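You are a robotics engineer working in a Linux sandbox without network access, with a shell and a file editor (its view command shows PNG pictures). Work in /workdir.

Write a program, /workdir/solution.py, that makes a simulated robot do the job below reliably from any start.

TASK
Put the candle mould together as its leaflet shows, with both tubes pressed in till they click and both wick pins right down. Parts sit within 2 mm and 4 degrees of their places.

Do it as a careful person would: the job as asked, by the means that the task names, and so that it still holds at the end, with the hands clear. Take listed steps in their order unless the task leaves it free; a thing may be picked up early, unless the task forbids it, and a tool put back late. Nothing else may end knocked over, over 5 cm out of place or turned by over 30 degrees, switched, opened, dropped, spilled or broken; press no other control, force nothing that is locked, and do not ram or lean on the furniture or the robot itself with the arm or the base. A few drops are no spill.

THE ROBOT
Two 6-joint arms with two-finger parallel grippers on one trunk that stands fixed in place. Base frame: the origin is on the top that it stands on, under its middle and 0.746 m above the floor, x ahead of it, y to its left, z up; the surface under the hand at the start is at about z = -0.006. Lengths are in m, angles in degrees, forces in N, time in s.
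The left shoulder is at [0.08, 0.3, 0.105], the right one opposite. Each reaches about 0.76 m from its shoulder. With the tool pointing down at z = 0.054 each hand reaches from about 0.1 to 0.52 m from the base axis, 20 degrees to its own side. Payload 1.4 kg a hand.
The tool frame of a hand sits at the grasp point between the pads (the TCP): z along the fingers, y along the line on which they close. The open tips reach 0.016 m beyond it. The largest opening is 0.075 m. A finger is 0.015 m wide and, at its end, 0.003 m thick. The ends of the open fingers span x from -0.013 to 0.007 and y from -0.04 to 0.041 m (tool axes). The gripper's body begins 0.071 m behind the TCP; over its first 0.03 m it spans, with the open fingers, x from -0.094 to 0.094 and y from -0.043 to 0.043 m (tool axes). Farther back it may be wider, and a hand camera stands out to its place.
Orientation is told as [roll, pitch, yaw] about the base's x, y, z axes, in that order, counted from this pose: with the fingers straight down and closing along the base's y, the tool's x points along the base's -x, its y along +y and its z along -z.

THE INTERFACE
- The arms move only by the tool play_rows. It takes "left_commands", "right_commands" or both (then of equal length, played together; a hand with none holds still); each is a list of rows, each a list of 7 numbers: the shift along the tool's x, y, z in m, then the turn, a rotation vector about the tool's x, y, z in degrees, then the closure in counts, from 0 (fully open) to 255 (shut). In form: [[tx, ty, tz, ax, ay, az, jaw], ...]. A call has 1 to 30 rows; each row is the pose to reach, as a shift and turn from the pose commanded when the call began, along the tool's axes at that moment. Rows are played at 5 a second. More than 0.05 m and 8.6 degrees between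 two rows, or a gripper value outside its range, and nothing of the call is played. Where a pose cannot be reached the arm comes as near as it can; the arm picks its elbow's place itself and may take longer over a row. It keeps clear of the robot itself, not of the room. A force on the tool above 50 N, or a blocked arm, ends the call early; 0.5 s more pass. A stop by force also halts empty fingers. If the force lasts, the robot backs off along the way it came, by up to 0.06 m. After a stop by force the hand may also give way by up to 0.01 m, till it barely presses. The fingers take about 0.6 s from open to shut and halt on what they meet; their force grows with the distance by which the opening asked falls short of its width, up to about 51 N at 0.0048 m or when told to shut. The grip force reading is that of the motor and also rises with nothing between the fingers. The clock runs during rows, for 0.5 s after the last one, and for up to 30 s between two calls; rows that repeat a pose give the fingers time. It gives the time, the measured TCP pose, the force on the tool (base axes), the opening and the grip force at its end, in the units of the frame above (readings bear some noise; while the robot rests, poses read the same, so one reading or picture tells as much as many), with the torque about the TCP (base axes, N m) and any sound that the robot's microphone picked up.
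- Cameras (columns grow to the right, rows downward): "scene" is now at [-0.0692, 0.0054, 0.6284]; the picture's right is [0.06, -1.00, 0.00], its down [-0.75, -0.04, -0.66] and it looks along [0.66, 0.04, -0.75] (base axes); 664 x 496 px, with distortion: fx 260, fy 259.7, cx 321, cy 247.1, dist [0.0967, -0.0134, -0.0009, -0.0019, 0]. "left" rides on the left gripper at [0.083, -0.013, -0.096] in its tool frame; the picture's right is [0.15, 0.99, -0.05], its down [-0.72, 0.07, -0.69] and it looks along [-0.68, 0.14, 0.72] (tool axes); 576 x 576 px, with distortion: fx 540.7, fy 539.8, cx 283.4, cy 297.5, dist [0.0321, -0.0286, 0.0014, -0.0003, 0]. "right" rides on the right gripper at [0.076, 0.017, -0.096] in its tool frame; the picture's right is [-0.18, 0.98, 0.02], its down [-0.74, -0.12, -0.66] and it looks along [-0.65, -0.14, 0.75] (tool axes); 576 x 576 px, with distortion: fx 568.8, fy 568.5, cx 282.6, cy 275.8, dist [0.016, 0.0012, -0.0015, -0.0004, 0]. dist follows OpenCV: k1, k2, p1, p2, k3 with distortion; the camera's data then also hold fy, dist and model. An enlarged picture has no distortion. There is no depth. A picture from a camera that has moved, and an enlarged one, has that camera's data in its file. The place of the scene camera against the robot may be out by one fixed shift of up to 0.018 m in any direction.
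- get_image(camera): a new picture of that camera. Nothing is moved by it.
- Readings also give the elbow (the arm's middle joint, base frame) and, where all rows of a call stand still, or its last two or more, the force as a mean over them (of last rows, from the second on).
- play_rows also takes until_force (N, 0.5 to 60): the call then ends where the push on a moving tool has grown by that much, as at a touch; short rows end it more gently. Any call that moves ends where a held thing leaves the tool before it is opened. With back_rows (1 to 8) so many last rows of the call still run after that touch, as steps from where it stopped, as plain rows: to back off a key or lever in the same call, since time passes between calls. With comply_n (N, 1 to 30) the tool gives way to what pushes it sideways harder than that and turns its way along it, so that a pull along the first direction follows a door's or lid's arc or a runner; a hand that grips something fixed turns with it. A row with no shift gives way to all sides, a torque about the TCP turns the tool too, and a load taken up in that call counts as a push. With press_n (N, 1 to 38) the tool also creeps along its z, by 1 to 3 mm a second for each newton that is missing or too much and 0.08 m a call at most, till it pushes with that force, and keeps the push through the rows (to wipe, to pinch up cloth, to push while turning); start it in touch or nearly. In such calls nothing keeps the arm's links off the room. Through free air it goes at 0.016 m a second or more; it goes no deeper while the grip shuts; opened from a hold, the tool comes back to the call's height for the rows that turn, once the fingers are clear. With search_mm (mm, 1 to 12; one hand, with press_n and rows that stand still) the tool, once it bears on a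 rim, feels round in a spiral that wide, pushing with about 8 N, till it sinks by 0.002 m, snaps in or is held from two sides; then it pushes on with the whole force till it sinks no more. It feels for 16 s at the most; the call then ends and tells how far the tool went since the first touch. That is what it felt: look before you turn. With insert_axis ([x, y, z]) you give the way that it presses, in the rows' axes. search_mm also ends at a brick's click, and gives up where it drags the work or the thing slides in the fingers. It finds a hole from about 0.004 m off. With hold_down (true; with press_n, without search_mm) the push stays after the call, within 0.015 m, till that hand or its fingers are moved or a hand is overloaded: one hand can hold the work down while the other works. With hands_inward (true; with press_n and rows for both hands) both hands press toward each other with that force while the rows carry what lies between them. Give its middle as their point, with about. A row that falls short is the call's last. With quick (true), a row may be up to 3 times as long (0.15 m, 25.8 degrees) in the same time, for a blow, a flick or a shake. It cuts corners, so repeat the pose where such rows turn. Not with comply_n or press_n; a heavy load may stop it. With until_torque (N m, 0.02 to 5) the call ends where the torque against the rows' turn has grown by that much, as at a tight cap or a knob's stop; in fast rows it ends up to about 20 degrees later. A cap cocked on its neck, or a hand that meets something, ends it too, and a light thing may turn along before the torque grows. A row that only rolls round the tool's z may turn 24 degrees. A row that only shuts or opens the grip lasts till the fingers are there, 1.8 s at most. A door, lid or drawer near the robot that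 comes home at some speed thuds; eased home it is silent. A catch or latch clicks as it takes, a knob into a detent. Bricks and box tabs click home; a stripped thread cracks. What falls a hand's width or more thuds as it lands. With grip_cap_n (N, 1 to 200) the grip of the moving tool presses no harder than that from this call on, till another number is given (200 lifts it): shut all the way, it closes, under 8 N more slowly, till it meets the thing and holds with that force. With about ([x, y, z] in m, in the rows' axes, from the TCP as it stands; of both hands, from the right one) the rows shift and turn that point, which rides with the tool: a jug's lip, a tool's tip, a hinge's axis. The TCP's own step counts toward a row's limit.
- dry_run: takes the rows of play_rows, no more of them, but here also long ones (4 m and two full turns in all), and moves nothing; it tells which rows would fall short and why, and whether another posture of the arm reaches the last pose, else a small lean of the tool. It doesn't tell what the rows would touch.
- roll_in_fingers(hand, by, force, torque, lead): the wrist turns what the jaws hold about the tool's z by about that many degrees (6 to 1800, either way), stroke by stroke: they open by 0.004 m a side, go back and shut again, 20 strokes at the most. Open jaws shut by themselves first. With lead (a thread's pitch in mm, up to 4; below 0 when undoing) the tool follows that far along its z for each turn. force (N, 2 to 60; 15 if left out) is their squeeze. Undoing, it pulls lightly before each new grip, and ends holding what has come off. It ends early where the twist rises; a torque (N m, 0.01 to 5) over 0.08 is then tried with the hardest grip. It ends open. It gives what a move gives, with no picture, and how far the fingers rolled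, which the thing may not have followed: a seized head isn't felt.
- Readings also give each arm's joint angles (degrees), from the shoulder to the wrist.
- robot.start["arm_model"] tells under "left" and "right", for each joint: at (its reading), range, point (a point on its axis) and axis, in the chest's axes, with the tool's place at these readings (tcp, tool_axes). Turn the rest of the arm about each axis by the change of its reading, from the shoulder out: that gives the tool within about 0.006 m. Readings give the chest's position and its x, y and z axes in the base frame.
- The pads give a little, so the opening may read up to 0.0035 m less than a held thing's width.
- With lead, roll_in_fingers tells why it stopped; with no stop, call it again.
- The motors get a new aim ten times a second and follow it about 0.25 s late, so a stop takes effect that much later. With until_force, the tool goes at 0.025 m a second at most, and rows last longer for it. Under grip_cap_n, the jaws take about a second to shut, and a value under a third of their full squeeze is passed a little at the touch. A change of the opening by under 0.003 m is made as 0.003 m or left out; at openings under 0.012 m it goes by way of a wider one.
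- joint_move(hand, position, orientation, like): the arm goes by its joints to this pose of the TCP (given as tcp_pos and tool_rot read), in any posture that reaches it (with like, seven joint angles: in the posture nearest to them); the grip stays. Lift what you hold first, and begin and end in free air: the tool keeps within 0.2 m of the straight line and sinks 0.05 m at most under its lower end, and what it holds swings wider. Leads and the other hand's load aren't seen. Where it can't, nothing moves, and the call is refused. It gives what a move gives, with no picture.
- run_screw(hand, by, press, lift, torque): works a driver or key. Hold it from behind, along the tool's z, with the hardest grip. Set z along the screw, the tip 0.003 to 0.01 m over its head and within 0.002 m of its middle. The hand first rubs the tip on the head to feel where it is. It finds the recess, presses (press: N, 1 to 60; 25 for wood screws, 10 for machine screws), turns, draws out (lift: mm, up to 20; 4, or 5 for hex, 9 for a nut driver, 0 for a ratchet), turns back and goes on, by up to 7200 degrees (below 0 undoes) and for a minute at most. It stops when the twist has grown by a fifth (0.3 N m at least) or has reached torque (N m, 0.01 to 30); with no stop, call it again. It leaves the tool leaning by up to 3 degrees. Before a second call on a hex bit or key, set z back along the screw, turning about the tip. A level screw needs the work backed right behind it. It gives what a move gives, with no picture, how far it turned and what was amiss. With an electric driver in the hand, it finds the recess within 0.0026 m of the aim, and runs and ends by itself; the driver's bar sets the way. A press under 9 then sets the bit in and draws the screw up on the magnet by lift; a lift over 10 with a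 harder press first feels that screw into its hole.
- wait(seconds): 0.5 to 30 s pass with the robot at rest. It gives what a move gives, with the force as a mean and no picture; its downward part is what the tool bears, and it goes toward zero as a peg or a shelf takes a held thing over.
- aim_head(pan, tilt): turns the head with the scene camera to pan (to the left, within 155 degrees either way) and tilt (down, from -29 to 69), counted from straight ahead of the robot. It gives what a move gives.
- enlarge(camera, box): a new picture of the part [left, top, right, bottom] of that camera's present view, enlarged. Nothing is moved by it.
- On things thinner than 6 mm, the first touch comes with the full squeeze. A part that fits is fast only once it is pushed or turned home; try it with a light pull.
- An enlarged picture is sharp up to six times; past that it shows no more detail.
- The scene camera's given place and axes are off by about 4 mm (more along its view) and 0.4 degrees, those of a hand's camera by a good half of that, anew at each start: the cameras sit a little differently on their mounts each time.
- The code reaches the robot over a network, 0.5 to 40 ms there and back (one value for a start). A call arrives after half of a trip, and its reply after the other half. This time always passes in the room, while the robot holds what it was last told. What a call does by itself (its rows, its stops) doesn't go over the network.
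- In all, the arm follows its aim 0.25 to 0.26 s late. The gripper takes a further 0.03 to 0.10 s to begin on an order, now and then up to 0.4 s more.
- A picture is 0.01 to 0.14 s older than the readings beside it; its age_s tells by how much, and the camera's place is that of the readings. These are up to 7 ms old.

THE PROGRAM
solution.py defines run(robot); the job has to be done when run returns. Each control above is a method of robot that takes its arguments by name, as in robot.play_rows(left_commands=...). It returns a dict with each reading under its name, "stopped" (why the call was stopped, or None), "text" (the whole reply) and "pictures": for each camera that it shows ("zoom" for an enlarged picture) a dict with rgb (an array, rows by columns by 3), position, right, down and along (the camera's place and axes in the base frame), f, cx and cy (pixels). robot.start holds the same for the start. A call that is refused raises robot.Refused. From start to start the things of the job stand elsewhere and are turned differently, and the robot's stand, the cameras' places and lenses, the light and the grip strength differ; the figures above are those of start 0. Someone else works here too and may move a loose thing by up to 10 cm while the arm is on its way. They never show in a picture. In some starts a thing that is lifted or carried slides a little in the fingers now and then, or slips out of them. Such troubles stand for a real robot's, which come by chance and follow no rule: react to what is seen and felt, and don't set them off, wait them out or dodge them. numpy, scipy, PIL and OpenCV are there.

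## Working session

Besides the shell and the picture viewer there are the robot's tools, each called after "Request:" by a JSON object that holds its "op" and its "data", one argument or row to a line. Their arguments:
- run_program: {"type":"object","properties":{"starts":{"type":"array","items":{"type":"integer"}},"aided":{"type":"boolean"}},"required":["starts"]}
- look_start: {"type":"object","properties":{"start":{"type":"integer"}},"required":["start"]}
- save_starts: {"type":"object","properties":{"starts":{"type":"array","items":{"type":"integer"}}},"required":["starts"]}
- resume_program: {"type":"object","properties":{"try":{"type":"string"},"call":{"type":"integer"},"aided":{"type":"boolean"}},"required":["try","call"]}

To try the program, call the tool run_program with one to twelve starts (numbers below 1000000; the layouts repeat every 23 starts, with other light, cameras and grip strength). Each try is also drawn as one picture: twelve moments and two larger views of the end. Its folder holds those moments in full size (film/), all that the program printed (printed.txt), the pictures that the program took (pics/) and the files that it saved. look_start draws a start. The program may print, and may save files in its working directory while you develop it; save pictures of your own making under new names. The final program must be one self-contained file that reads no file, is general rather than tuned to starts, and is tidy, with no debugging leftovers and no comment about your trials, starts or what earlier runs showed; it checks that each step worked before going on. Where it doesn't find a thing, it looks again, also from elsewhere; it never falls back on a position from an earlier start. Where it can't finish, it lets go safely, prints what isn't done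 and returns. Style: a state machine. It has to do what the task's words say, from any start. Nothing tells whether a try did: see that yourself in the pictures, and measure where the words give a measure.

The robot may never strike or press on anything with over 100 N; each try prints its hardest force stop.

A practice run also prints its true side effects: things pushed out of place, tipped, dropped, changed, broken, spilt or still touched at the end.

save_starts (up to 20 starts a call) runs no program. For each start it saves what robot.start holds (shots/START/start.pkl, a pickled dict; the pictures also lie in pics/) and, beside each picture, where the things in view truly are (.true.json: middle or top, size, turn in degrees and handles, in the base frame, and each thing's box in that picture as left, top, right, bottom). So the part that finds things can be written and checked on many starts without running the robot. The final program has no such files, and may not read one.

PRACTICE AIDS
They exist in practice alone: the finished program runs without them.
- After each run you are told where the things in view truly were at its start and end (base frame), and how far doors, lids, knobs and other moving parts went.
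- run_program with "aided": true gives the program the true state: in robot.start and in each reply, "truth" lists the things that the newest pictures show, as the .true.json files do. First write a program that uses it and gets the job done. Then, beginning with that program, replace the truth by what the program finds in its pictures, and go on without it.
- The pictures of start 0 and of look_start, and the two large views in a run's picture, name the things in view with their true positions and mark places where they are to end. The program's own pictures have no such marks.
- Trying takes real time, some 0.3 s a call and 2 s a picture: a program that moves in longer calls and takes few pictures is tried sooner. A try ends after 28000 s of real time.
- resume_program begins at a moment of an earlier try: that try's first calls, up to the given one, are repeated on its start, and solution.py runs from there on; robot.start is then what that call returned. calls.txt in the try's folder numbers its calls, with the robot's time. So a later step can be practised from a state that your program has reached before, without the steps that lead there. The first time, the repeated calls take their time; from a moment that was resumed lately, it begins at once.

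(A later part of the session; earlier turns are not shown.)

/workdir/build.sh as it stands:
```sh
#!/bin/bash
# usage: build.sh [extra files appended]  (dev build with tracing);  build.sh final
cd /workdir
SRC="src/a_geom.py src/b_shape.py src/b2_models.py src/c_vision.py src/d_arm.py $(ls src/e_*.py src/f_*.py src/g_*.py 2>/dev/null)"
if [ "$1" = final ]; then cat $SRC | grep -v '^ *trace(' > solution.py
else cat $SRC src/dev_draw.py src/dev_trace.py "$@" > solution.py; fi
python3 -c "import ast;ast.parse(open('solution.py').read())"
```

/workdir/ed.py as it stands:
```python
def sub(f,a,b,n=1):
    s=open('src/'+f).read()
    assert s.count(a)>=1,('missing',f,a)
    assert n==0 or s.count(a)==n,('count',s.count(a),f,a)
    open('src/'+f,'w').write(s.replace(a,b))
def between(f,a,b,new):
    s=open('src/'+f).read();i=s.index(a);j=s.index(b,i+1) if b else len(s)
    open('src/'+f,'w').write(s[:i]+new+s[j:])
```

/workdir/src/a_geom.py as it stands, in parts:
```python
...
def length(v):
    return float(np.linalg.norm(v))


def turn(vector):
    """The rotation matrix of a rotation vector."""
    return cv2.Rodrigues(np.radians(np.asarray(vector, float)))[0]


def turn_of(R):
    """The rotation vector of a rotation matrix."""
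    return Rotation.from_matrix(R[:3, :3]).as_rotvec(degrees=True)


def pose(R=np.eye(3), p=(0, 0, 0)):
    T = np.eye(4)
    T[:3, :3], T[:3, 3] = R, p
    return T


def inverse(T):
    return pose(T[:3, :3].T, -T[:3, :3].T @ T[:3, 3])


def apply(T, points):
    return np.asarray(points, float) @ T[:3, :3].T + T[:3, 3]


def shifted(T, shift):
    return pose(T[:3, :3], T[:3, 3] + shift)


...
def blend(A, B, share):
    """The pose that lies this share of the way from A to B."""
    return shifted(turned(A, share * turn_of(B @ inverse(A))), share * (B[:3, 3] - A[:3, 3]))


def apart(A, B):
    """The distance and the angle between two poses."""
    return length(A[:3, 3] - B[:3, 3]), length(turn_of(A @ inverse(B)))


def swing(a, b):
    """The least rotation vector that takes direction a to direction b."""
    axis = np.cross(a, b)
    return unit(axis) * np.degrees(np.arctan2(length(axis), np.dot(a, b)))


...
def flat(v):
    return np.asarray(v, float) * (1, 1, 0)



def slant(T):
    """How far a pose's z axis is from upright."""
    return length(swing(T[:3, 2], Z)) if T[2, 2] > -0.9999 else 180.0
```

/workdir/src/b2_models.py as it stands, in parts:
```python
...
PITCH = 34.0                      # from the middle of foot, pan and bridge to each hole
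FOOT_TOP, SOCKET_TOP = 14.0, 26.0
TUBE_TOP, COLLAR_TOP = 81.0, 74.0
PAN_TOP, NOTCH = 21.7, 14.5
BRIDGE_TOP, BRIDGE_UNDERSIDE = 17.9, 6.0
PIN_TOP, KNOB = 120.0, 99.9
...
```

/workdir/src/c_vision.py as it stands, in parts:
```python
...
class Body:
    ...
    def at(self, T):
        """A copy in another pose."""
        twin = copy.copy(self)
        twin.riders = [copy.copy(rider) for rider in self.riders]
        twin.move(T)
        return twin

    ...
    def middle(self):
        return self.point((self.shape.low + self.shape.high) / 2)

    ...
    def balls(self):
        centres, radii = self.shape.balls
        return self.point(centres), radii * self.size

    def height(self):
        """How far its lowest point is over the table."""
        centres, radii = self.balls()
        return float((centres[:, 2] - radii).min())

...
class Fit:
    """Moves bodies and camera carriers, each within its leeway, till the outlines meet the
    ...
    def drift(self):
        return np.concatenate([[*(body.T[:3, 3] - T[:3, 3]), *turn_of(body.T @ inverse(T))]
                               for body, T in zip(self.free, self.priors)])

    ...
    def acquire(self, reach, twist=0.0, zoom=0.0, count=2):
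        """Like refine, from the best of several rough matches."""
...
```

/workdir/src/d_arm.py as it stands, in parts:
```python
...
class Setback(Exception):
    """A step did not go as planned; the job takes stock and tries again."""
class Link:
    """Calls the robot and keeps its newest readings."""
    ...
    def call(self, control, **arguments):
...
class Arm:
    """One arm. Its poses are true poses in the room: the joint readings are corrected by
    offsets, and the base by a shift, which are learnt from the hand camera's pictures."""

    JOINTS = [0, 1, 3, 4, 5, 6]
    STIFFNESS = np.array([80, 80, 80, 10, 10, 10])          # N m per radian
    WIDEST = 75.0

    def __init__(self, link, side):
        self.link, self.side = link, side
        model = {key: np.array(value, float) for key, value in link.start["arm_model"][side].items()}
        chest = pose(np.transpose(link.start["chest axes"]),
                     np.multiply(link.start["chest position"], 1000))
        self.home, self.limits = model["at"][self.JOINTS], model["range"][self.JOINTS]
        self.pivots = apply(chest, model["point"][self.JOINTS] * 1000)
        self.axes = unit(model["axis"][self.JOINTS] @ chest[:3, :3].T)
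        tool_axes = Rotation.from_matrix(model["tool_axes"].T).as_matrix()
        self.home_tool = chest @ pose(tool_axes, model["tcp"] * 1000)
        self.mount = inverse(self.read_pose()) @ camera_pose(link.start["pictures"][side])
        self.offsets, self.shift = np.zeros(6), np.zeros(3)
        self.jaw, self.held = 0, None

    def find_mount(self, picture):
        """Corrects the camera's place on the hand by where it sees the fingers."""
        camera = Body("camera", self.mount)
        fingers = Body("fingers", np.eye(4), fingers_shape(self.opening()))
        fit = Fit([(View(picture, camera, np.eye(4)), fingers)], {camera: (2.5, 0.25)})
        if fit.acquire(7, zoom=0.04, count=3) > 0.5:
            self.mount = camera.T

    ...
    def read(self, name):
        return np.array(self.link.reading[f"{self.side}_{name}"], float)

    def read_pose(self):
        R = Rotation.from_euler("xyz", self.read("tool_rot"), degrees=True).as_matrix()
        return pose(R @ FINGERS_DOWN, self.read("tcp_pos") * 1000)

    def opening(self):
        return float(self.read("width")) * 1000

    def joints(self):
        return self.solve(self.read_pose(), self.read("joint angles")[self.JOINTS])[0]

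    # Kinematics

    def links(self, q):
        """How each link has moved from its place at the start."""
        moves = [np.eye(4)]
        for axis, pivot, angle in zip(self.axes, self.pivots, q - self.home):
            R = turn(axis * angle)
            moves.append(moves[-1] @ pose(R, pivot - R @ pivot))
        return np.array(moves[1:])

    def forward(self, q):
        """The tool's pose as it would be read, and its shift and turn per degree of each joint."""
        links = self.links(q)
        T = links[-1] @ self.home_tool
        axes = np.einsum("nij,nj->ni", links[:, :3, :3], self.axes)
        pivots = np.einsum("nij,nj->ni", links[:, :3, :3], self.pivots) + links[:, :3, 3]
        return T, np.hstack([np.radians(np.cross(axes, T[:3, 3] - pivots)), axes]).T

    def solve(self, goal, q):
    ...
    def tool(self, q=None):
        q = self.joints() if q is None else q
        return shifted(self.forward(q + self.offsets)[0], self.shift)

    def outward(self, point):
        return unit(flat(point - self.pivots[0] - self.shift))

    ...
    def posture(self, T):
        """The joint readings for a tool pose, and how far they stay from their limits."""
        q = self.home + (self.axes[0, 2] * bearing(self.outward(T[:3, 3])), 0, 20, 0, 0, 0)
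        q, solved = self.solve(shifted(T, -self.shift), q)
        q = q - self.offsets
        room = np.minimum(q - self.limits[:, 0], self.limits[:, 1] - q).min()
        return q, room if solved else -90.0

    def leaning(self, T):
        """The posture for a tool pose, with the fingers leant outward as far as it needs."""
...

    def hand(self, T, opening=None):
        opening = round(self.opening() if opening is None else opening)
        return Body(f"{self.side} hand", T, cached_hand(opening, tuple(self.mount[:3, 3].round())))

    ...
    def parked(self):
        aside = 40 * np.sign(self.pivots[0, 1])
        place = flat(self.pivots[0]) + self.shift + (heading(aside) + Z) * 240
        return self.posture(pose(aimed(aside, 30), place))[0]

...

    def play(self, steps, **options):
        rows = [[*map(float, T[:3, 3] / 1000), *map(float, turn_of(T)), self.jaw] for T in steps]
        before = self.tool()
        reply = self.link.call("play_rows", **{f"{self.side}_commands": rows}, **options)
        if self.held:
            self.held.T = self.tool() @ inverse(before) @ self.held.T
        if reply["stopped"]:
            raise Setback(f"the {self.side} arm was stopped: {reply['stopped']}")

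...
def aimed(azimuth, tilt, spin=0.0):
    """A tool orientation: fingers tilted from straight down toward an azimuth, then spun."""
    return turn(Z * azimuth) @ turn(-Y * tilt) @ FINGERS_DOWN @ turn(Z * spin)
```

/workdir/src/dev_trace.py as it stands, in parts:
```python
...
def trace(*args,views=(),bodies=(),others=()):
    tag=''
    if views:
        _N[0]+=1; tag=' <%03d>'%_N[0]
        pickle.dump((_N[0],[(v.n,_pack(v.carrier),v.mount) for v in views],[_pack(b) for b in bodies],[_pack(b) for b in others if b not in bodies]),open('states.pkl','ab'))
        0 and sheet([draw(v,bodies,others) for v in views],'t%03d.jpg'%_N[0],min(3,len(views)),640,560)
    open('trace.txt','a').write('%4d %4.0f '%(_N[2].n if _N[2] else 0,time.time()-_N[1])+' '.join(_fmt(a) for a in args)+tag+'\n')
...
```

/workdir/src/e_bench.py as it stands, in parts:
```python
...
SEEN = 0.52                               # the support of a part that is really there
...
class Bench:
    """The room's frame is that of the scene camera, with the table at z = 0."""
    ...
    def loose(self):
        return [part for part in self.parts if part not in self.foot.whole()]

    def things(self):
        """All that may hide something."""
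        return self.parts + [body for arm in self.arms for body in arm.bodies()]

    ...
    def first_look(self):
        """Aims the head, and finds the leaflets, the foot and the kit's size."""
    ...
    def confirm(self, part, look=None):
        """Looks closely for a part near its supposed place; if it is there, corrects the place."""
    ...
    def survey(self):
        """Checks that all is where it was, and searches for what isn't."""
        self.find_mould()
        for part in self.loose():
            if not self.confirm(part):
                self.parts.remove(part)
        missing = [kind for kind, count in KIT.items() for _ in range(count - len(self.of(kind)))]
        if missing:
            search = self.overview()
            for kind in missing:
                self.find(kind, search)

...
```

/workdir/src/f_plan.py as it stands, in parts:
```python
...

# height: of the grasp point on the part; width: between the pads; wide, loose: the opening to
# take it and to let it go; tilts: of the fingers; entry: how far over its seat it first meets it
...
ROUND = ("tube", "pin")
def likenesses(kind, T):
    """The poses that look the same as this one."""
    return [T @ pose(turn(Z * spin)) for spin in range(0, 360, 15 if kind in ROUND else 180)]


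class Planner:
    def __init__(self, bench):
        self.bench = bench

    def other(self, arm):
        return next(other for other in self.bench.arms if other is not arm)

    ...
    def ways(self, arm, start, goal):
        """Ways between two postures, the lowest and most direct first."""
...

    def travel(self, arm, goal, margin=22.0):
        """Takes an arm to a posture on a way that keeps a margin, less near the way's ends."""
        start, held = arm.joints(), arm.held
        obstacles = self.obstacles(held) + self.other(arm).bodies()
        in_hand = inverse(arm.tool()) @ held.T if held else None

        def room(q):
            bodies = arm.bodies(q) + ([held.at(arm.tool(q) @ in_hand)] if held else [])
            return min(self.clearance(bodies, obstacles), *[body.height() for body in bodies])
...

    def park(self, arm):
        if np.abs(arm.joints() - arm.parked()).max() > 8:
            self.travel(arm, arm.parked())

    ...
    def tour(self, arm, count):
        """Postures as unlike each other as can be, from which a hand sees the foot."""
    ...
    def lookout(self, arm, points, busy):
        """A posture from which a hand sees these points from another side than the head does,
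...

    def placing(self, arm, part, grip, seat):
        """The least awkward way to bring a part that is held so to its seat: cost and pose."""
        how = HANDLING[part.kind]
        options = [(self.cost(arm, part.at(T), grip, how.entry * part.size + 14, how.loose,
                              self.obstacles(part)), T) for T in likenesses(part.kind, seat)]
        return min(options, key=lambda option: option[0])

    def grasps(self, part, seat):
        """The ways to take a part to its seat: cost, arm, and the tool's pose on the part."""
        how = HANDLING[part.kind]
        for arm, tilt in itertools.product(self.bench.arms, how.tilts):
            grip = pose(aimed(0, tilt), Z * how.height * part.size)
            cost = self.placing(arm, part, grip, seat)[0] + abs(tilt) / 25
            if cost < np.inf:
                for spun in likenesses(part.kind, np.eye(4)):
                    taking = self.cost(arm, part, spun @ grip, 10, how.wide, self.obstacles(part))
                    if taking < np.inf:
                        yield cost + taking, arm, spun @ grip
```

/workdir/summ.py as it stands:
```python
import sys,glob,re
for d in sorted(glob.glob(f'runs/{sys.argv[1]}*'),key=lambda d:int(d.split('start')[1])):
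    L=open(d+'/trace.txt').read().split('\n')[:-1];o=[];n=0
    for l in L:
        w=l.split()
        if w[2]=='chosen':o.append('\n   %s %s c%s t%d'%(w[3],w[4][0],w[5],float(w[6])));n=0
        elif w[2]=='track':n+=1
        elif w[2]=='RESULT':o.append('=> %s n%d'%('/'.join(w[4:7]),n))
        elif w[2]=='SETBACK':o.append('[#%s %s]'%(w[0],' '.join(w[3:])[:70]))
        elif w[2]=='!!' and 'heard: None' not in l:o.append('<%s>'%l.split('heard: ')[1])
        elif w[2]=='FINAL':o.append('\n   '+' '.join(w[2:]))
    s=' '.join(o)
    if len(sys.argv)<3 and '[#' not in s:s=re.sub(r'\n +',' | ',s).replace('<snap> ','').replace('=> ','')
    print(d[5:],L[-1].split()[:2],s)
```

```bash
cd /workdir && cp -r src src_014 && cat runs/01*/texts.txt | grep -vE '^(#|t:|left_|right_|chest|head|taken|[0-9.]+ times|$)' | cut -c1-150 | sed 's/[0-9.-]\+/N/g' | sort | uniq -c | sort -rn | head
python3 - <<'E'
from ed import *
f='d_arm.py'
sub(f,'''    STIFFNESS = np.array([80, 80, 80, 10, 10, 10])          # N m per radian
''','''    STIFFNESS = np.array([80, 80, 80, 10, 10, 10])          # N m per radian
    TRAIL = np.array([0.15, 0.5, 0.28, 0.22, 0.22, 0.3])    # by friction, behind the command
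    SLIP = np.array([0.12, 0.2, 0.2, 0.2, 0.2, 0.2])        # the least step of a joint
''')
sub(f,'''        self.jaw, self.held = 0, None
''','''        self.command, self.jaw, self.held = self.read_pose(), 0, None
''')
sub(f,'''    # Kinematics
''','''    def lead(self):
        """How far each joint's command is ahead of it."""
        q = self.joints()
        return self.solve(self.command, q)[0] - q

    # Kinematics
''')
sub(f,'''    def outward(self, point):''','''    def leverage(self, q, point):
        """The shift and turn, per degree of each joint, of a point that rides with the tool."""
        J = self.forward(q + self.offsets)[1]
        J[:3] += np.radians(np.cross(J[3:].T, point - self.tool(q)[:3, 3])).T
        return J

    def outward(self, point):''')
sub(f,'''    def hand(self, T, opening=None):''','''    def reaching(self, T):
        q = self.leaning(T)
        if q is None:
            raise Setback(f"a pose is out of the {self.side} arm's reach")
        return q

    def hand(self, T, opening=None):''')
between(f,"    def play(self, steps","\n\nWRIST =",'''    def play(self, poses):
        """Commands these poses of the tool, one in each row."""
        steps = [inverse(self.command) @ T for T in poses]
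        rows = [[*map(float, T[:3, 3] / 1000), *map(float, turn_of(T)), self.jaw] for T in steps]
        before = self.tool()
        stopped = self.link.call("play_rows", **{f"{self.side}_commands": rows})["stopped"]
        self.command = self.read_pose() if stopped else poses[-1]
        if self.held:
            self.held.T = self.tool() @ inverse(before) @ self.held.T
        if stopped:
            raise Setback(f"the {self.side} arm was stopped: {stopped}")

    def shift_aim(self, aim, rows):
        """Changes the joints' commands evenly to these."""
        aims = np.linspace(self.joints() + self.lead(), aim, rows + 1)[1:]
        self.play([self.forward(q)[0] for q in aims])

    def follow(self, postures, stride):
        """Goes through these postures in rows of at most stride mm."""
        track = [self.joints()]
        for goal in postures:
            start = track[-1]
            poses = [self.forward(start + s * (goal - start))[0] for s in np.linspace(0, 1, 9)]
            shift, angle = 8 * np.max([apart(a, b) for a, b in zip(poses, poses[1:])], axis=0)
            n = int(1.3 * max(shift / stride, angle / min(6, stride / 2))) + 1
            shares = np.arange(1, n + 1) / n
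            shares -= 0.3 * np.sin(2 * np.pi * shares) / (2 * np.pi)
            track += [start + s * (goal - start) for s in shares]
        track[-1:] = [track[-2] + s * (track[-1] - track[-2]) for s in (0.6, 0.88, 1)]
        aims = track[1:] + self.TRAIL * np.tanh(np.diff(track, axis=0) / 0.015)
        for i in range(0, len(aims), 30):
            self.play([self.forward(q)[0] for q in aims[i:i + 30]])

    def glide(self, *goals, stride=8.0):
        """Moves the tool along straight lines."""
        poses = [self.tool()]
        for goal in goals:
            shift, angle = apart(poses[-1], goal)
            n = int(1.4 * max(shift, 3 * angle) / stride) + 1
            poses += [blend(poses[-1], goal, (i + 1) / n) for i in range(n)]
        self.follow([self.reaching(T) for T in poses[1:]], stride)

    def nudge(self, goal, point, weights):
        """Takes the tool a little nearer to a pose, by just those joints whose slip will do more
        good than harm. The weights are for the shift of a point (in the tool's axes) and for
        the turn. Tells whether there was anything to gain."""
        q, T = self.joints(), self.tool()
        error = weights * np.append(apply(goal - T, point), turn_of(goal @ inverse(T)))
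        A = weights[:, None] * self.leverage(q, apply(T, point))

        def outcome(used):
            step = used * np.linalg.lstsq(A * used, error, rcond=1e-3)[0]
            step = np.sign(step) * np.maximum(np.abs(step), self.SLIP)
            return np.hypot(length(A @ step - error), length(A * used * 0.5 * self.SLIP)), step

        step = min(map(outcome, itertools.product((0, 1), repeat=6)), key=lambda o: o[0])[1]
        trace("      nudge", error / weights, step, self.lead())
        if step.any():
            way, lead = np.sign(step), self.lead()
            needed = np.abs(step) + self.TRAIL
            wanted = way * np.clip(way * lead + self.SLIP / 2, needed, needed + 2 * self.TRAIL)
            self.shift_aim(q + np.where(way, wanted, lead / 2), 3)
        return step.any()

    def push(self, q, point, force):
        """Aims as far beyond a posture as makes the soft joints press a point straight down."""
        torques = -force * np.degrees(self.leverage(q, point)[2]) / 1000
        self.shift_aim(q + np.degrees(torques / self.STIFFNESS), 5)

    def ease_off(self):
        """Takes the strain out of the joints."""
        for _ in range(3):
            if (np.abs(self.lead()) > self.TRAIL).any():
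                self.shift_aim(self.joints(), 5)

    def open_to(self, opening):
        self.held = None
        self.jaw = int(np.clip(round(255 * (1 - opening / self.WIDEST)), 0, 255))
        self.play([self.command] * 3)
''')
f='f_plan.py'
between(f,"    def travel(self","    def park(",'''    def travel(self, arm, goal, margin=24.0):
        """Takes an arm to a posture on a way that keeps a margin from all things, or a smaller
        one from those that are close to the way's ends."""
        start, held = arm.joints(), arm.held
        obstacles = self.obstacles(held) + self.other(arm).bodies()
        in_hand = inverse(arm.tool()) @ held.T if held else None

        def gaps(q):
            bodies = arm.bodies(q) + ([held.at(arm.tool(q) @ in_hand)] if held else [])
            return np.array([[body.height(), *map(body.gap, obstacles)] for body in bodies])

        ends = [(arm.tool(start), gaps(start)), (arm.tool(goal), np.maximum(gaps(goal), 4))]

        def lack(way, limit):
            worst = 0.0
            for a, b in zip([start] + way, way):
                shift, angle = apart(arm.tool(a), arm.tool(b))
                for q in np.linspace(a, b, int(max(shift, 2 * angle) / 15) + 2)[1:]:
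                    near = [gap - 2 + 0.15 * apart(arm.tool(q), T)[0] for T, gap in ends]
                    wanted = np.min(near, axis=0).clip(max=margin)
                    worst = max(worst, ((wanted - gaps(q)) / np.maximum(wanted, 4)).max())
                    if worst >= limit:
                        return worst
            return worst

        best, least = None, 0.6
        for way in self.ways(arm, start, goal):
            lacking = lack(way, least)
            if lacking < least:
                best, least = way, lacking - 0.05
            if least < 0.05:
                break
        if best is None:
            raise Setback(f"the {arm.side} arm has no clear way")
        trace("travel", arm.side, len(best), least, [e[1].min() for e in ends], goal)
        arm.follow(best, 22 if held else 35)
        trace("      arrived", arm.joints() - goal, arm.lead())

''')
between(f,"# height: of the grasp","ROUND =",'''# height: of the pinch on the part; width: between the pads; wide, loose: the opening to take it
# and to let it go; tilts: of the fingers
Hold = collections.namedtuple("Hold", "height width wide loose tilts")
PINCH = np.array([1.0, 0.0, 10.0])        # in the tool's axes
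TAKING = {"tube": Hold(65, 41.7, 66, 56, (0, 8, 16)),
          "pan": Hold(9.5, 56, 75, 70, (0, 8, 16, 24, -8, -16)),
          "bridge": Hold(9.5, 16, 36, 27, (0, 8, 16, 24, -8, -16)),
          "pin": Hold(111, 14.6, 34, 28, (26, 32, 38, 44))}
# For a part that sticks in its seat: the fingertips on a tube's collar, or shut on a pin's knob.
PUSHING = {"tube": Hold(82.5, 35.5, 50, 50, (0, 4, 8, 12)),
           "pin": Hold(130, 0, 0, 0, (0, 8, 16, 24))}
# How far over its seat a part first meets it.
MOUTH = {"tube": 12, "pan": 7, "bridge": 13, "pin": 100}
''')
between(f,"    def placing(self",None,'''    def placing(self, arm, part, grip, seat):
        """The least awkward way to bring a part that is held so to its seat: cost and pose."""
        rise, opening = MOUTH[part.kind] * part.size + 14, TAKING[part.kind].loose
        options = [(self.cost(arm, part.at(T), grip, rise, opening, self.obstacles(part)), T)
                   for T in likenesses(part.kind, seat)]
        return min(options, key=lambda option: option[0])

    def grasps(self, part, hold, seat=None):
        """The ways to take a part, to a seat if one is given: cost, arm, and the tool's pose on
        the part. Those that are like one that has failed cost more."""
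        for arm, tilt in itertools.product(self.bench.arms, hold.tilts):
            grip = pose(aimed(0, tilt), Z * hold.height * part.size) @ pose(p=-PINCH)
            cost = abs(tilt) / 25 + (0 if seat is None else self.placing(arm, part, grip, seat)[0])
            for spun in likenesses(part.kind, np.eye(4)) if cost < np.inf else ():
                taking = self.cost(arm, part, spun @ grip, 10, hold.wide, self.obstacles(part))
                taking += sum(max(apart(part.T @ spun @ grip, T)) < 25 for T in self.failed)
                if taking < np.inf:
                    yield cost + taking, arm, spun @ grip
''')
sub(f,'''        self.bench = bench
''','''        self.bench = bench
        self.failed = []
''')
E
cat > src/g_job.py <<'E'


# --------------------------------------------------------------------------
# The job
# --------------------------------------------------------------------------

PAN_LEVEL = FOOT_TOP + COLLAR_TOP
BRIDGE_LEVEL = PAN_LEVEL + NOTCH - BRIDGE_UNDERSIDE
PIN_LEVEL = BRIDGE_LEVEL + BRIDGE_TOP - KNOB

# The leaflet's order: each kind of part, with its seats in the foot's axes.
LEAFLET = {"tube": [(-PITCH, 0, FOOT_TOP), (PITCH, 0, FOOT_TOP)],
           "pan": [(0, 0, PAN_LEVEL)],
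           "bridge": [(0, 0, BRIDGE_LEVEL)],
           "pin": [(-PITCH, 0, PIN_LEVEL), (PITCH, 0, PIN_LEVEL)]}

# Of a part against its seat. aside: its largest level offset where it meets the seat;
# rise: its height over home; angle: its turn
Misfit = collections.namedtuple("Misfit", "aside rise angle")


class Job:
    """A state machine. Each state is a method that gives the next state."""

    PATIENCE = 8            # setbacks in a row, with no part added

    def __init__(self, robot):
        self.link = Link(robot)
        self.arms = [Arm(self.link, side) for side in ("left", "right")]
        self.bench = Bench(self.link, self.arms)
        self.planner = Planner(self.bench)
        self.built, self.clicked = {}, []
        self.arm = self.part = self.place = self.hold = self.grip = None
        self.viewers = []
        self.setbacks = 0

    def run(self):
        state = self.prepare
        while state:
            trace("==", state.__name__)
            try:
                state = state()
            except Setback as setback:
                print(f"Setback in {state.__name__}: {setback}")
                trace("SETBACK", setback)
                self.setbacks += 1
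                state = self.survey if state in (self.recover, self.survey, self.choose) else self.recover
                state = state if self.setbacks <= self.PATIENCE else None

    # The part against its seat

    def seat(self, place):
        foot = self.bench.foot
        return pose(foot.T[:3, :3], foot.point(place))

    def home(self, part, place):
        """The pose in a seat that is most like the part's present one. A pin makes for the hole
        in the bridge until it is in, and then for the middle of its tube."""
        seat = self.seat(place)
        if part.kind == "pin":
            bridge = self.built[LEAFLET["bridge"][0]]
            holes = bridge.point([(-PITCH, 0, BRIDGE_TOP), (PITCH, 0, BRIDGE_TOP)])
            hole = min(holes, key=lambda p: length(p - seat[:3, 3]))
            seat[2, 3] = hole[2] - KNOB * part.size
            if part.T[2, 3] > hole[2] - 12:
                seat[:2, 3] = hole[:2]
        if part.kind in ROUND:
            return pose(turn(swing(part.T[:3, 2], Z)) @ part.T[:3, :3], seat[:3, 3])
        return min(likenesses(part.kind, seat), key=lambda T: apart(T, part.T)[1])

    def meeting(self, part, place):
        """The points of a part that matter most for going into its seat."""
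        if part.kind not in ROUND:
            return np.array([-PITCH * X, PITCH * X])
        rise = part.T[2, 3] - self.home(part, place)[2, 3]
        return np.array([Z * max(MOUTH[part.kind] - rise / part.size, 0)])

    def misfit(self, part=None, place=None):
        part, place = part or self.part, place or self.place
        home, points = self.home(part, place), self.meeting(part, place)
        off = flat(part.point(points) - part.at(home).point(points))
        return Misfit(max(map(length, off)), part.T[2, 3] - home[2, 3], apart(home, part.T)[1])

    def entered(self, part=None, place=None):
        """Whether a part is past the mouth of its seat."""
        part, misfit = part or self.part, self.misfit(part, place)
        return misfit.aside < 4 and misfit.angle < 9 and misfit.rise < MOUTH[part.kind] * part.size - 4

    def measure(self, reach=0):
        """The part's misfit, from new pictures."""
        part = self.part
        if self.arm.held:
            self.check_grip()
        part.T = shifted(part.T, Z * max(-self.misfit().rise, 0))
        sunk_pin = part.kind == "pin" and part.T[2, 3] < 40
        for wide, twist in ((reach, 0.3 if sunk_pin else 4), (16, 12)):
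            before = part.T
            if self.bench.track(part, self.viewers, wide, twist):
                trace("   misfit", part.kind, (part.point(self.meeting(part, self.place)) - part.at(self.home(part, self.place)).point(self.meeting(part, self.place))).mean(0), turn_of(part.T @ inverse(self.home(part, self.place))), "F", self.arm.read("ft_force"), "surprise", (part.T - before)[:3, 3])
                return self.misfit()
            part.T = before
        raise Setback(f"the {part.kind} isn't seen at the mould")

    def sight(self, part, leeway, reach, twist=4):
        """Corrects a part's pose by the working hand's own camera; gives how far it was off."""
        view, before = self.arm.view(), apply(part.T @ self.grip, PINCH)
        others = [body for body in self.bench.things() if body is not self.part]
        fit = Fit([(view, part)], {part: leeway}, others)
        support = fit.acquire(reach, twist, 0.03)
        trace("sight", support, sum(fit.count.values()), fit.drift(), views=[view], bodies=[part], others=others)
        if support < SEEN:
            fit.place(fit.priors)
            raise Setback(f"the {self.arm.side} hand doesn't see the {part.kind}")
        return length(apply(part.T @ self.grip, PINCH) - before)

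    def gripping(self):
        width = self.hold.width * self.part.size
        return 0.75 * width - 1 < self.arm.opening() < width + 3

    def check_grip(self):
        if not self.gripping():
            self.arm.held = None
            raise Setback(f"the {self.part.kind} isn't between the fingers")

    def steer(self, rise, nudges=3):
        """Moves the held part to a height over its seat."""
        arm, part = self.arm, self.part
        grip = inverse(part.T) @ arm.tool()
        goal = shifted(self.home(part, self.place), Z * rise) @ grip
        if np.greater(apart(goal, arm.tool()), (5, 2)).any():
            arm.glide(goal, stride=4)
        point = apply(inverse(grip), self.meeting(part, self.place).mean(0) * part.size)
        weights = np.array([1, 1, 0.4, 0.7, 0.7, 0.1 if part.kind in ROUND else 0.9])
        for _ in range(nudges):
            if not arm.nudge(goal, point, weights):
                break

    def post_watcher(self, part, postures):
        """Brings the free hand's camera to where it sees a part at the mould from the side."""
        watcher = self.planner.other(self.arm)
        busy = [body for q in postures for body in self.arm.bodies(q)]
        post = self.planner.lookout(watcher, part.balls()[0], busy)
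        self.viewers = [self.arm]
        if post is not None:
            self.planner.travel(watcher, post)
            self.viewers.append(watcher)

    def clear_of_part(self):
        """How far the hand has to rise from its hold till the fingertips are over the part."""
        return (self.part.shape.high[2] - self.hold.height) * self.part.size + 8

    # States

    def prepare(self):
        for arm in self.arms:
            arm.find_mount(self.link.start["pictures"][arm.side])
            raised = pose(aimed(0, 30), flat(arm.pivots[0]) + (240, 0, 240))
            arm.follow([arm.posture(raised)[0], arm.parked()], 38)
        self.bench.first_look()
        self.bench.survey()
        return self.calibrate

    def calibrate(self):
        bench, sightings = self.bench, []
        for arm in self.arms:
            for q in self.planner.tour(arm, 4):
                self.planner.travel(arm, q, margin=45)
                view = arm.view()
                fit = Fit([(view, part) for part in bench.parts], {view.carrier: (10, 3)},
                          bench.things())
                support = fit.acquire(55, 7, 0.07, 3)
                trace("tour", support, sum(fit.count.values()), fit.drift(), views=[view], bodies=bench.parts, others=fit.others)
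                if support > SEEN:
                    sightings.append((arm, arm.joints(), view))
            self.planner.travel(arm, arm.parked(), margin=45)
        bench.calibrate(sightings)
        return self.choose

    def survey(self):
        for arm in sorted(self.arms, key=lambda arm: arm is self.arm):
            self.planner.park(arm)
        self.bench.survey()
        return self.carry if self.arm and self.arm.held else self.choose

    def choose(self):
        for kind, places in LEAFLET.items():
            empty = [place for place in places if place not in self.built]
            if empty:
                break
        else:
            trace("FINAL", *[(part.kind, *self.misfit(part, place)) for place, part in self.built.items()])
            return None
        pairs = [(part, place) for part in self.bench.loose() if part.kind == kind for place in empty]
        stuck = [pair for pair in pairs if kind in PUSHING and self.entered(*pair)]
        self.hold = (PUSHING if stuck else TAKING)[kind]
        options = [(*grasp, part, place) for part, place in stuck or pairs for grasp
                   in self.planner.grasps(part, self.hold, None if stuck else self.seat(place))]
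        if not options:
            raise Setback(f"no {kind} can be taken")
        cost, self.arm, self.grip, self.part, self.place = min(options, key=lambda o: o[0])
        trace("chosen", kind + "!" * len(stuck), self.arm.side, cost, 180 - slant(self.grip), self.place, len(options))
        self.planner.failed.append(self.part.T @ self.grip)
        return self.approach

    def approach(self):
        over = shifted(self.part.T @ self.grip, Z * (self.clear_of_part() + 22))
        self.planner.travel(self.arm, self.arm.reaching(over))
        self.arm.open_to(self.hold.wide)
        return self.grasp

    def grasp(self):
        arm, stuck = self.arm, self.hold in PUSHING.values()
        seen = self.part.at(self.part.T)
        leeway = (4, 1 if seen.kind == "pin" else (0.5, 0.5, 3))
        self.sight(seen, leeway, 10)
        arm.glide(shifted(seen.T @ self.grip, Z * (self.clear_of_part() + 6)))
        if self.sight(seen, leeway, 5) > 5:
            raise Setback(f"the {seen.kind} has moved")
        arm.glide(seen.T @ self.grip, stride=6)
        for _ in range(6):
            self.sight(seen, leeway, 5)
            off = (seen.T @ self.grip - arm.tool())[:3, 3]
            trace("   off", off @ arm.tool()[:3, :3], turn_of(inverse(arm.tool()) @ seen.T @ self.grip))
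            if length(off) < 1.8 and abs(off @ arm.tool()[:3, 1]) < 1:
                break
            if length(off) > 10:
                raise Setback(f"the {arm.side} hand doesn't get to the {seen.kind}")
            arm.nudge(seen.T @ self.grip, PINCH, np.array([1, 1, 1, 0.5, 0.5, 0.5]))
        arm.open_to(0)
        trace("   gripped", arm.opening(), self.hold.width * seen.size, arm.read("gripper_force"))
        self.check_grip()
        if stuck:
            self.post_watcher(seen, [arm.reaching(shifted(arm.tool(), Z * rise)) for rise in (0, 30)])
            return self.press
        self.part.T, arm.held = seen.T, self.part
        return self.lift

    def lift(self):
        arm, part = self.arm, self.part
        arm.glide(shifted(arm.tool(), part.T[:3, 2] * (52 if part.kind == "pin" else 25)))
        self.check_grip()
        self.sight(part, (4, 5), 10, 8)
        return self.carry

    def carry(self):
        arm, part = self.arm, self.part
        grip = inverse(part.T) @ arm.tool()
        cost, goal = self.planner.placing(arm, part, grip, self.seat(self.place))
        if cost == np.inf:
            raise Setback(f"the {part.kind} can't be brought to its seat as it is held")
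        over = shifted(goal, Z * (MOUTH[part.kind] * part.size + 14))
        postures = [arm.reaching(T @ grip) for T in (over, goal, shifted(goal, Z * 60))]
        self.planner.travel(arm, postures[0])
        self.post_watcher(part.at(shifted(over, -Z * 10)), postures)
        return self.align

    def align(self):
        hover = MOUTH[self.part.kind] * self.part.size + 3.5
        misfit = self.measure(12)
        for attempt in range(12):
            if misfit.aside < 0.8 + 0.05 * attempt and misfit.angle < 1.2 and misfit.rise < hover + 3:
                return self.enter
            self.steer(hover)
            misfit = self.measure()
        raise Setback(f"the {self.part.kind} doesn't come over its seat")

    def enter(self):
        """Lowers the part, without force, till it is past the mouth of its seat."""
        self.link.clicks = 0
        for depth in (7, 9):
            self.steer(MOUTH[self.part.kind] * self.part.size - depth, 0)
            self.measure(4)
            if self.entered():
                return self.lower
        raise Setback(f"the {self.part.kind} doesn't enter its seat")

    def lower(self):
        """Lowers the part by stages, in the middle of the play that its seat leaves it."""
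        misfit, last = self.misfit(), {"tube": 4, "pin": 8}.get(self.part.kind, 0.3)
        for attempt in range(9):
            if misfit.rise < last + 1.5 and misfit.aside < 0.6 + 0.08 * attempt and misfit.angle < 1.5:
                break
            self.steer(max(misfit.rise - 28, last), 1)
            misfit = self.measure(4)
        return self.press if self.part.kind in ROUND else self.release

    def press(self):
        """Pushes a tube till it clicks, or a pin till its knob is down, no harder than needed."""
        arm, part = self.arm, self.part
        home = shifted(arm.tool(), -Z * (self.misfit().rise + 2 * (not arm.held)))
        q, strongest = arm.reaching(home), 24 if arm.held else 42
        for force in range(6, strongest + 1, 6):
            arm.push(q, part.middle(), force)
            trace("   push", force, arm.read("ft_force"), (arm.tool() - home)[:3, 3], turn_of(arm.tool() @ inverse(home)), arm.opening())
            if part.kind == "tube" and self.link.clicks:
                self.clicked.append(part)
                break
            if arm.tool()[2, 3] < home[2, 3] - 5 or part.kind == "pin" and self.measure(4).rise < 0.5:
                break
        arm.ease_off()
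        return self.release

    def release(self):
        arm = self.arm
        arm.ease_off()
        arm.open_to(self.hold.loose)
        arm.glide(shifted(arm.tool(), Z * (self.clear_of_part() + 20)))
        arm.open_to(arm.WIDEST)
        return self.inspect

    def inspect(self):
        misfit, part = self.measure(5), self.part
        trace("RESULT", part.kind, misfit.aside, misfit.rise, misfit.angle)
        if part.kind == "tube" and part not in self.clicked:
            raise Setback("the tube hasn't clicked")
        if misfit.aside > 1.7 or misfit.rise > (0.8 if part.kind == "pin" else 1.6) or misfit.angle > 3:
            raise Setback(f"the {part.kind} doesn't sit right")
        self.built[self.place] = part
        self.bench.foot.riders.append(part)
        self.setbacks, self.planner.failed = 0, []
        return self.survey

    def recover(self):
        """Frees the working hand. A part that is in its seat stays there."""
        arm = self.arm
        if not arm:
            return None
        arm.ease_off()
        if arm.held and not self.gripping():
            arm.held = None
        if arm.held and self.entered():
            return self.release
        if not arm.held:
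            arm.open_to(max(arm.opening(), self.hold.loose))
        arm.glide(shifted(arm.tool(), Z * np.clip(170 - arm.tool()[2, 3], 15, 45)))
        if arm.held:
            self.sight(self.part, (4, 5), 10, 8)
        else:
            arm.open_to(arm.WIDEST)
        return self.survey


def run(robot):
    Job(robot).run()
E
python3 - <<'E'
from ed import *
f='e_bench.py'
sub(f,'''        for part in self.loose():
            if not self.confirm(part):''','''        for part in self.loose():
            if not any(part is arm.held for arm in self.arms) and not self.confirm(part):''')
E
./build.sh
```

```text
   1243 left joints allow a turn about the tool's z of: [N, N]
    254 right joints allow a turn about the tool's z of: [N, N]
     12 heard: snap
      2 right hand out of reach, approached as far as the arm can: row N (row N: the arm would meet the robot's body; short by N m and N degrees)
      2 left hand out of reach, approached as far as the arm can: row N (row N: joint N at its end (N is at the shoulder); short by N m and N degrees)
      1 right hand out of reach, approached as far as the arm can: row N (row N: the arm would meet the other arm; short by N m and N degrees)
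      1 left hand out of reach, approached as far as the arm can: row N (row N: the arm would meet the robot's body; short by N m and N degrees)
```

Request:
{"op": "run_program", "data": {
  "starts": [0,1,2,3]
}}

```text
start 0: the program ran to its end; ended at 704 s after 487 calls; force stops 0; side effects: none; picture: runs/016_start0/film.png
truly, at the start (base frame, m): candle mould foot middle [0.3, 0.073, 0.007], turned -85.0 degrees; copper pouring pan middle [0.413, 0.263, 0.005], turned -92.0 degrees; wooden wick bridge middle [0.364, -0.043, 0.003], turned 6.0 degrees; wick pin middle [0.387, 0.099, 0.056], turned -62.0 degrees; wick pin middle [0.409, 0.062, 0.056], turned -62.0 degrees; tin mould tube middle [0.295, 0.278, 0.032], turned -72.0 degrees; tin mould tube middle [0.196, 0.169, 0.032], turned -89.0 degrees; small wheel middle [0.397, -0.266, 0.034], turned -83.0 degrees; blue steel anchor middle [0.488, -0.253, 0.031], turned -83.0 degrees; peg board middle [0.378, -0.217, 0.01], turned -83.0 degrees; minute wheel middle [0.385, -0.166, 0.034], turned -83.0 degrees; great wheel middle [0.287, -0.228, 0.034], turned -83.0 degrees; clock back plate middle [0.384, -0.431, 0.058], turned -83.0 degrees; escape wheel middle [0.477, -0.157, 0.034], turned -83.0 degrees; candle mould leaflet middle [0.575, 0.206, 0.117], turned -79.0 degrees; wick pin block middle [0.399, 0.081, 0.013], turned 28.0 degrees
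truly, at the end (base frame, m): candle mould foot middle [0.3, 0.073, 0.007], turned -85.0 degrees; copper pouring pan middle [0.3, 0.072, 0.088], turned -86.0 degrees; wooden wick bridge middle [0.3, 0.072, 0.094], turned -85.0 degrees; wick pin middle [0.297, 0.104, 0.065], turned -134.0 degrees; wick pin middle [0.302, 0.04, 0.065], turned -105.0 degrees; tin mould tube middle [0.303, 0.041, 0.046], turned -109.0 degrees; tin mould tube middle [0.297, 0.104, 0.046], turned -21.0 degrees; clock back plate middle [0.384, -0.431, 0.058], turned -83.0 degrees; great wheel middle [0.287, -0.228, 0.034], turned -83.0 degrees; small wheel middle [0.397, -0.266, 0.034], turned -83.0 degrees; peg board middle [0.378, -0.217, 0.01], turned -83.0 degrees; clock dial middle [0.48, -0.603, 0.0], turned -70.0 degrees; minute wheel middle [0.385, -0.166, 0.034], turned -83.0 degrees; blue steel anchor middle [0.488, -0.253, 0.031], turned -83.0 degrees; escape wheel middle [0.477, -0.157, 0.034], turned -83.0 degrees; clock front plate middle [0.466, -0.751, 0.014], turned -83.0 degrees
Setback in inspect: the tube hasn't clicked

start 1: the program ran to its end; ended at 711 s after 499 calls; force stops 0; side effects: wick pin is still touched; picture: runs/016_start1/film.png
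truly, at the start (base frame, m): candle mould foot middle [0.269, 0.12, 0.01], turned -115.0 degrees; copper pouring pan middle [0.418, 0.293, 0.008], turned -85.0 degrees; wooden wick bridge middle [0.295, -0.034, 0.006], turned -6.0 degrees; wick pin middle [0.403, 0.124, 0.066], turned -49.0 degrees; wick pin middle [0.438, 0.084, 0.066], turned -49.0 degrees; tin mould tube middle [0.329, 0.242, 0.039], turned -89.0 degrees; tin mould tube middle [0.331, 0.348, 0.039], turned -78.0 degrees; small wheel middle [0.399, -0.24, 0.035], turned -83.0 degrees; blue steel anchor middle [0.489, -0.227, 0.033], turned -83.0 degrees; clock back plate middle [0.4, -0.396, 0.051], turned -83.0 degrees; peg board middle [0.38, -0.192, 0.012], turned -83.0 degrees; great wheel middle [0.29, -0.203, 0.035], turned -83.0 degrees; minute wheel middle [0.386, -0.141, 0.035], turned -83.0 degrees; escape wheel middle [0.477, -0.132, 0.035], turned -83.0 degrees; wick pin block middle [0.421, 0.106, 0.017], turned 41.0 degrees; clockwork leaflet middle [0.666, -0.364, 0.132], turned -83.0 degrees
truly, at the end (base frame, m): candle mould foot middle [0.269, 0.12, 0.01], turned -115.0 degrees; copper pouring pan middle [0.343, 0.144, 0.02], turned -99.0 degrees; wooden wick bridge middle [0.215, 0.376, 0.185], turned -41.0 degrees; wick pin middle [0.404, 0.123, 0.066], turned -49.0 degrees; wick pin middle [0.212, 0.419, 0.208], turned -28.0 degrees; tin mould tube middle [0.284, 0.153, 0.054], turned -97.0 degrees; tin mould tube middle [0.254, 0.087, 0.054], turned -105.0 degrees; clock back plate middle [0.4, -0.396, 0.051], turned -83.0 degrees; small wheel middle [0.399, -0.24, 0.035], turned -83.0 degrees; great wheel middle [0.29, -0.203, 0.035], turned -83.0 degrees; clock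 dial middle [0.477, -0.568, 0.001], turned -113.0 degrees; peg board middle [0.38, -0.192, 0.012], turned -83.0 degrees; blue steel anchor middle [0.489, -0.227, 0.033], turned -83.0 degrees; minute wheel middle [0.386, -0.141, 0.035], turned -83.0 degrees; clock front plate middle [0.47, -0.725, 0.017], turned -83.0 degrees; plate rest middle [0.47, -0.725, 0.003], turned -83.0 degrees
Setback in inspect: the tube hasn't clicked
Setback in lower: play_rows was refused: row 1 steps farther than a row can; nothing moved
Setback in press: the pin isn't seen at the mould
Setback in survey: the mould isn't in sight
Setback in survey: the mould isn't in sight
Setback in survey: the mould isn't in sight
Setback in survey: the mould isn't in sight
Setback in survey: the mould isn't in sight
Setback in survey: the mould isn't in sight
Setback in survey: the mould isn't in sight

start 2: the program ran to its end; ended at 74 s after 36 calls; force stops 0; side effects: none; picture: runs/016_start2/film.png
truly, at the start (base frame, m): candle mould foot middle [0.233, 0.084, 0.01], turned -103.0 degrees; copper pouring pan middle [0.431, 0.231, 0.008], turned -101.0 degrees; wooden wick bridge middle [0.298, -0.082, 0.006], turned -31.0 degrees; wick pin middle [0.377, 0.113, 0.065], turned -104.0 degrees; wick pin middle [0.367, 0.065, 0.065], turned -104.0 degrees; tin mould tube middle [0.246, 0.249, 0.039], turned -94.0 degrees; tin mould tube middle [0.294, 0.328, 0.039], turned -125.0 degrees; blue steel anchor middle [0.388, -0.289, 0.034], turned -95.0 degrees; escape wheel middle [0.396, -0.194, 0.036], turned -95.0 degrees; small wheel middle [0.298, -0.283, 0.036], turned -95.0 degrees; minute wheel middle [0.306, -0.184, 0.036], turned -95.0 degrees; peg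 board middle [0.289, -0.233, 0.012], turned -95.0 degrees; clockwork leaflet middle [0.535, -0.459, 0.133], turned -95.0 degrees; clock back plate middle [0.281, -0.437, 0.056], turned -93.0 degrees; wick pin block middle [0.373, 0.088, 0.017], turned -14.0 degrees; great wheel middle [0.2, -0.225, 0.036], turned -95.0 degrees
truly, at the end (base frame, m): candle mould foot middle [0.233, 0.084, 0.01], turned -103.0 degrees; copper pouring pan middle [0.431, 0.231, 0.008], turned -101.0 degrees; wooden wick bridge middle [0.298, -0.082, 0.006], turned -31.0 degrees; wick pin middle [0.377, 0.113, 0.065], turned -104.0 degrees; wick pin middle [0.367, 0.065, 0.065], turned -104.0 degrees; tin mould tube middle [0.246, 0.249, 0.039], turned -94.0 degrees; tin mould tube middle [0.294, 0.328, 0.039], turned -125.0 degrees; great wheel middle [0.2, -0.225, 0.036], turned -95.0 degrees; minute wheel middle [0.306, -0.184, 0.036], turned -95.0 degrees; wick pin block middle [0.373, 0.088, 0.017], turned -14.0 degrees; peg board middle [0.289, -0.233, 0.012], turned -95.0 degrees; small wheel middle [0.298, -0.283, 0.036], turned -95.0 degrees; escape wheel middle [0.396, -0.194, 0.036], turned -95.0 degrees
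Setback in calibrate: play_rows was refused: row 1 steps farther than a row can; nothing moved

start 3: the program ran to its end; ended at 43 s after 25 calls; force stops 0; side effects: none; picture: runs/016_start3/film.png
truly, at the start (base frame, m): candle mould foot middle [0.307, 0.062, 0.007], turned -86.0 degrees; copper pouring pan middle [0.438, 0.125, 0.006], turned -137.0 degrees; wooden wick bridge middle [0.251, -0.107, 0.004], turned -4.0 degrees; wick pin middle [0.439, -0.003, 0.058], turned -78.0 degrees; wick pin middle [0.445, -0.049, 0.058], turned -85.0 degrees; tin mould tube middle [0.198, 0.212, 0.034], turned -58.0 degrees; tin mould tube middle [0.314, 0.266, 0.034], turned -126.0 degrees; small wheel middle [0.368, -0.282, 0.03], turned -90.0 degrees; blue steel anchor middle [0.448, -0.28, 0.031], turned -90.0 degrees; peg board middle [0.356, -0.238, 0.009], turned -90.0 degrees; minute wheel middle [0.368, -0.194, 0.03], turned -90.0 degrees; escape wheel middle [0.449, -0.195, 0.03], turned -90.0 degrees; great wheel middle [0.276, -0.238, 0.03], turned -90.0 degrees; clock back plate middle [0.315, -0.45, 0.05], turned -85.0 degrees; clockwork leaflet middle [0.59, -0.477, 0.121], turned -93.0 degrees; wick pin block middle [0.443, -0.027, 0.014], turned 5.0 degrees
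truly, at the end (base frame, m): candle mould foot middle [0.307, 0.062, 0.007], turned -86.0 degrees; copper pouring pan middle [0.438, 0.125, 0.006], turned -137.0 degrees; wooden wick bridge middle [0.251, -0.107, 0.004], turned -4.0 degrees; wick pin middle [0.439, -0.003, 0.058], turned -78.0 degrees; wick pin middle [0.445, -0.049, 0.058], turned -85.0 degrees; tin mould tube middle [0.198, 0.212, 0.034], turned -58.0 degrees; tin mould tube middle [0.314, 0.266, 0.034], turned -126.0 degrees; clock back plate middle [0.315, -0.45, 0.05], turned -85.0 degrees; small wheel middle [0.368, -0.282, 0.03], turned -90.0 degrees; great wheel middle [0.276, -0.238, 0.03], turned -90.0 degrees; peg board middle [0.356, -0.238, 0.009], turned -90.0 degrees; blue steel anchor middle [0.448, -0.28, 0.031], turned -90.0 degrees; clock dial middle [0.391, -0.672, 0.001], turned -56.0 degrees; wick pin block middle [0.443, -0.027, 0.014], turned 5.0 degrees; minute wheel middle [0.368, -0.194, 0.03], turned -90.0 degrees; clockwork leaflet middle [0.59, -0.477, 0.121], turned -93.0 degrees
Setback in calibrate: play_rows was refused: row 1 steps farther than a row can; nothing moved
```

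```bash
cd /workdir; python3 summ.py 016 | cut -c1-500
```

```text
016_start0 ['487', '969'] 
   tube l c1.57 t0 <snap> => 0.33/-0.43/0.06 n6 
   tube l c2.20 t0 => 0.40/1.17/0.15 n5 [#145 the tube hasn't clicked] 
   tube! l c1.03 t0 <snap> => 0.27/-0.08/0.28 n1 
   pan l c3.63 t0 => 0.55/-0.14/0.29 n4 
   bridge l c4.60 t8 => 0.84/0.20/1.50 n6 
   pin l c4.90 t26 => 1.39/-0.53/1.50 n17 
   pin l c5.04 t32 => 0.31/-0.75/0.73 n16 
   FINAL [tube 0.32 -0.43 0.22] [tube 0.24 -0.08 0.33] [pan 0.72 0.32 1.24] [bridge 1.05 0.87 1.17] [pin 1.15 -1.77 1.29] [pin 0.32 -0.75 0.73]
016_start1 ['499', '992'] 
   tube l c1.51 t0 => 0.39/1.51/0.24 n4 [#81 the tube hasn't clicked] 
   tube! l c0.79 t0 <snap> => 0.33/0.27/0.24 n1 
   tube l c1.78 t0 <snap> => 0.03/0.18/0.06 n5 
   pan l c3.91 t0 => 0.20/0.26/0.28 n5 
   bridge l c4.08 t0 => 0.57/0.52/0.31 n5 
   pin l c4.75 t26 [#345 play_rows was refused: row 1 steps farther than a row can; nothing mov] [#449 the pin isn't seen at the mould] [#463 the mould isn't in sight] [#469 the mould isn't in sight] [#475 the mould isn't in sight] [#481 the mould isn't in sight] [#487 the mould isn't in sight] [#493 the mould isn't in sight] [#499 the mould isn't in sight]
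016_start2 ['36', '65'] [#36 play_rows was refused: row 1 steps farther than a row can; nothing mov]
016_start3 ['25', '43'] [#25 play_rows was refused: row 1 steps farther than a row can; nothing mov]
```

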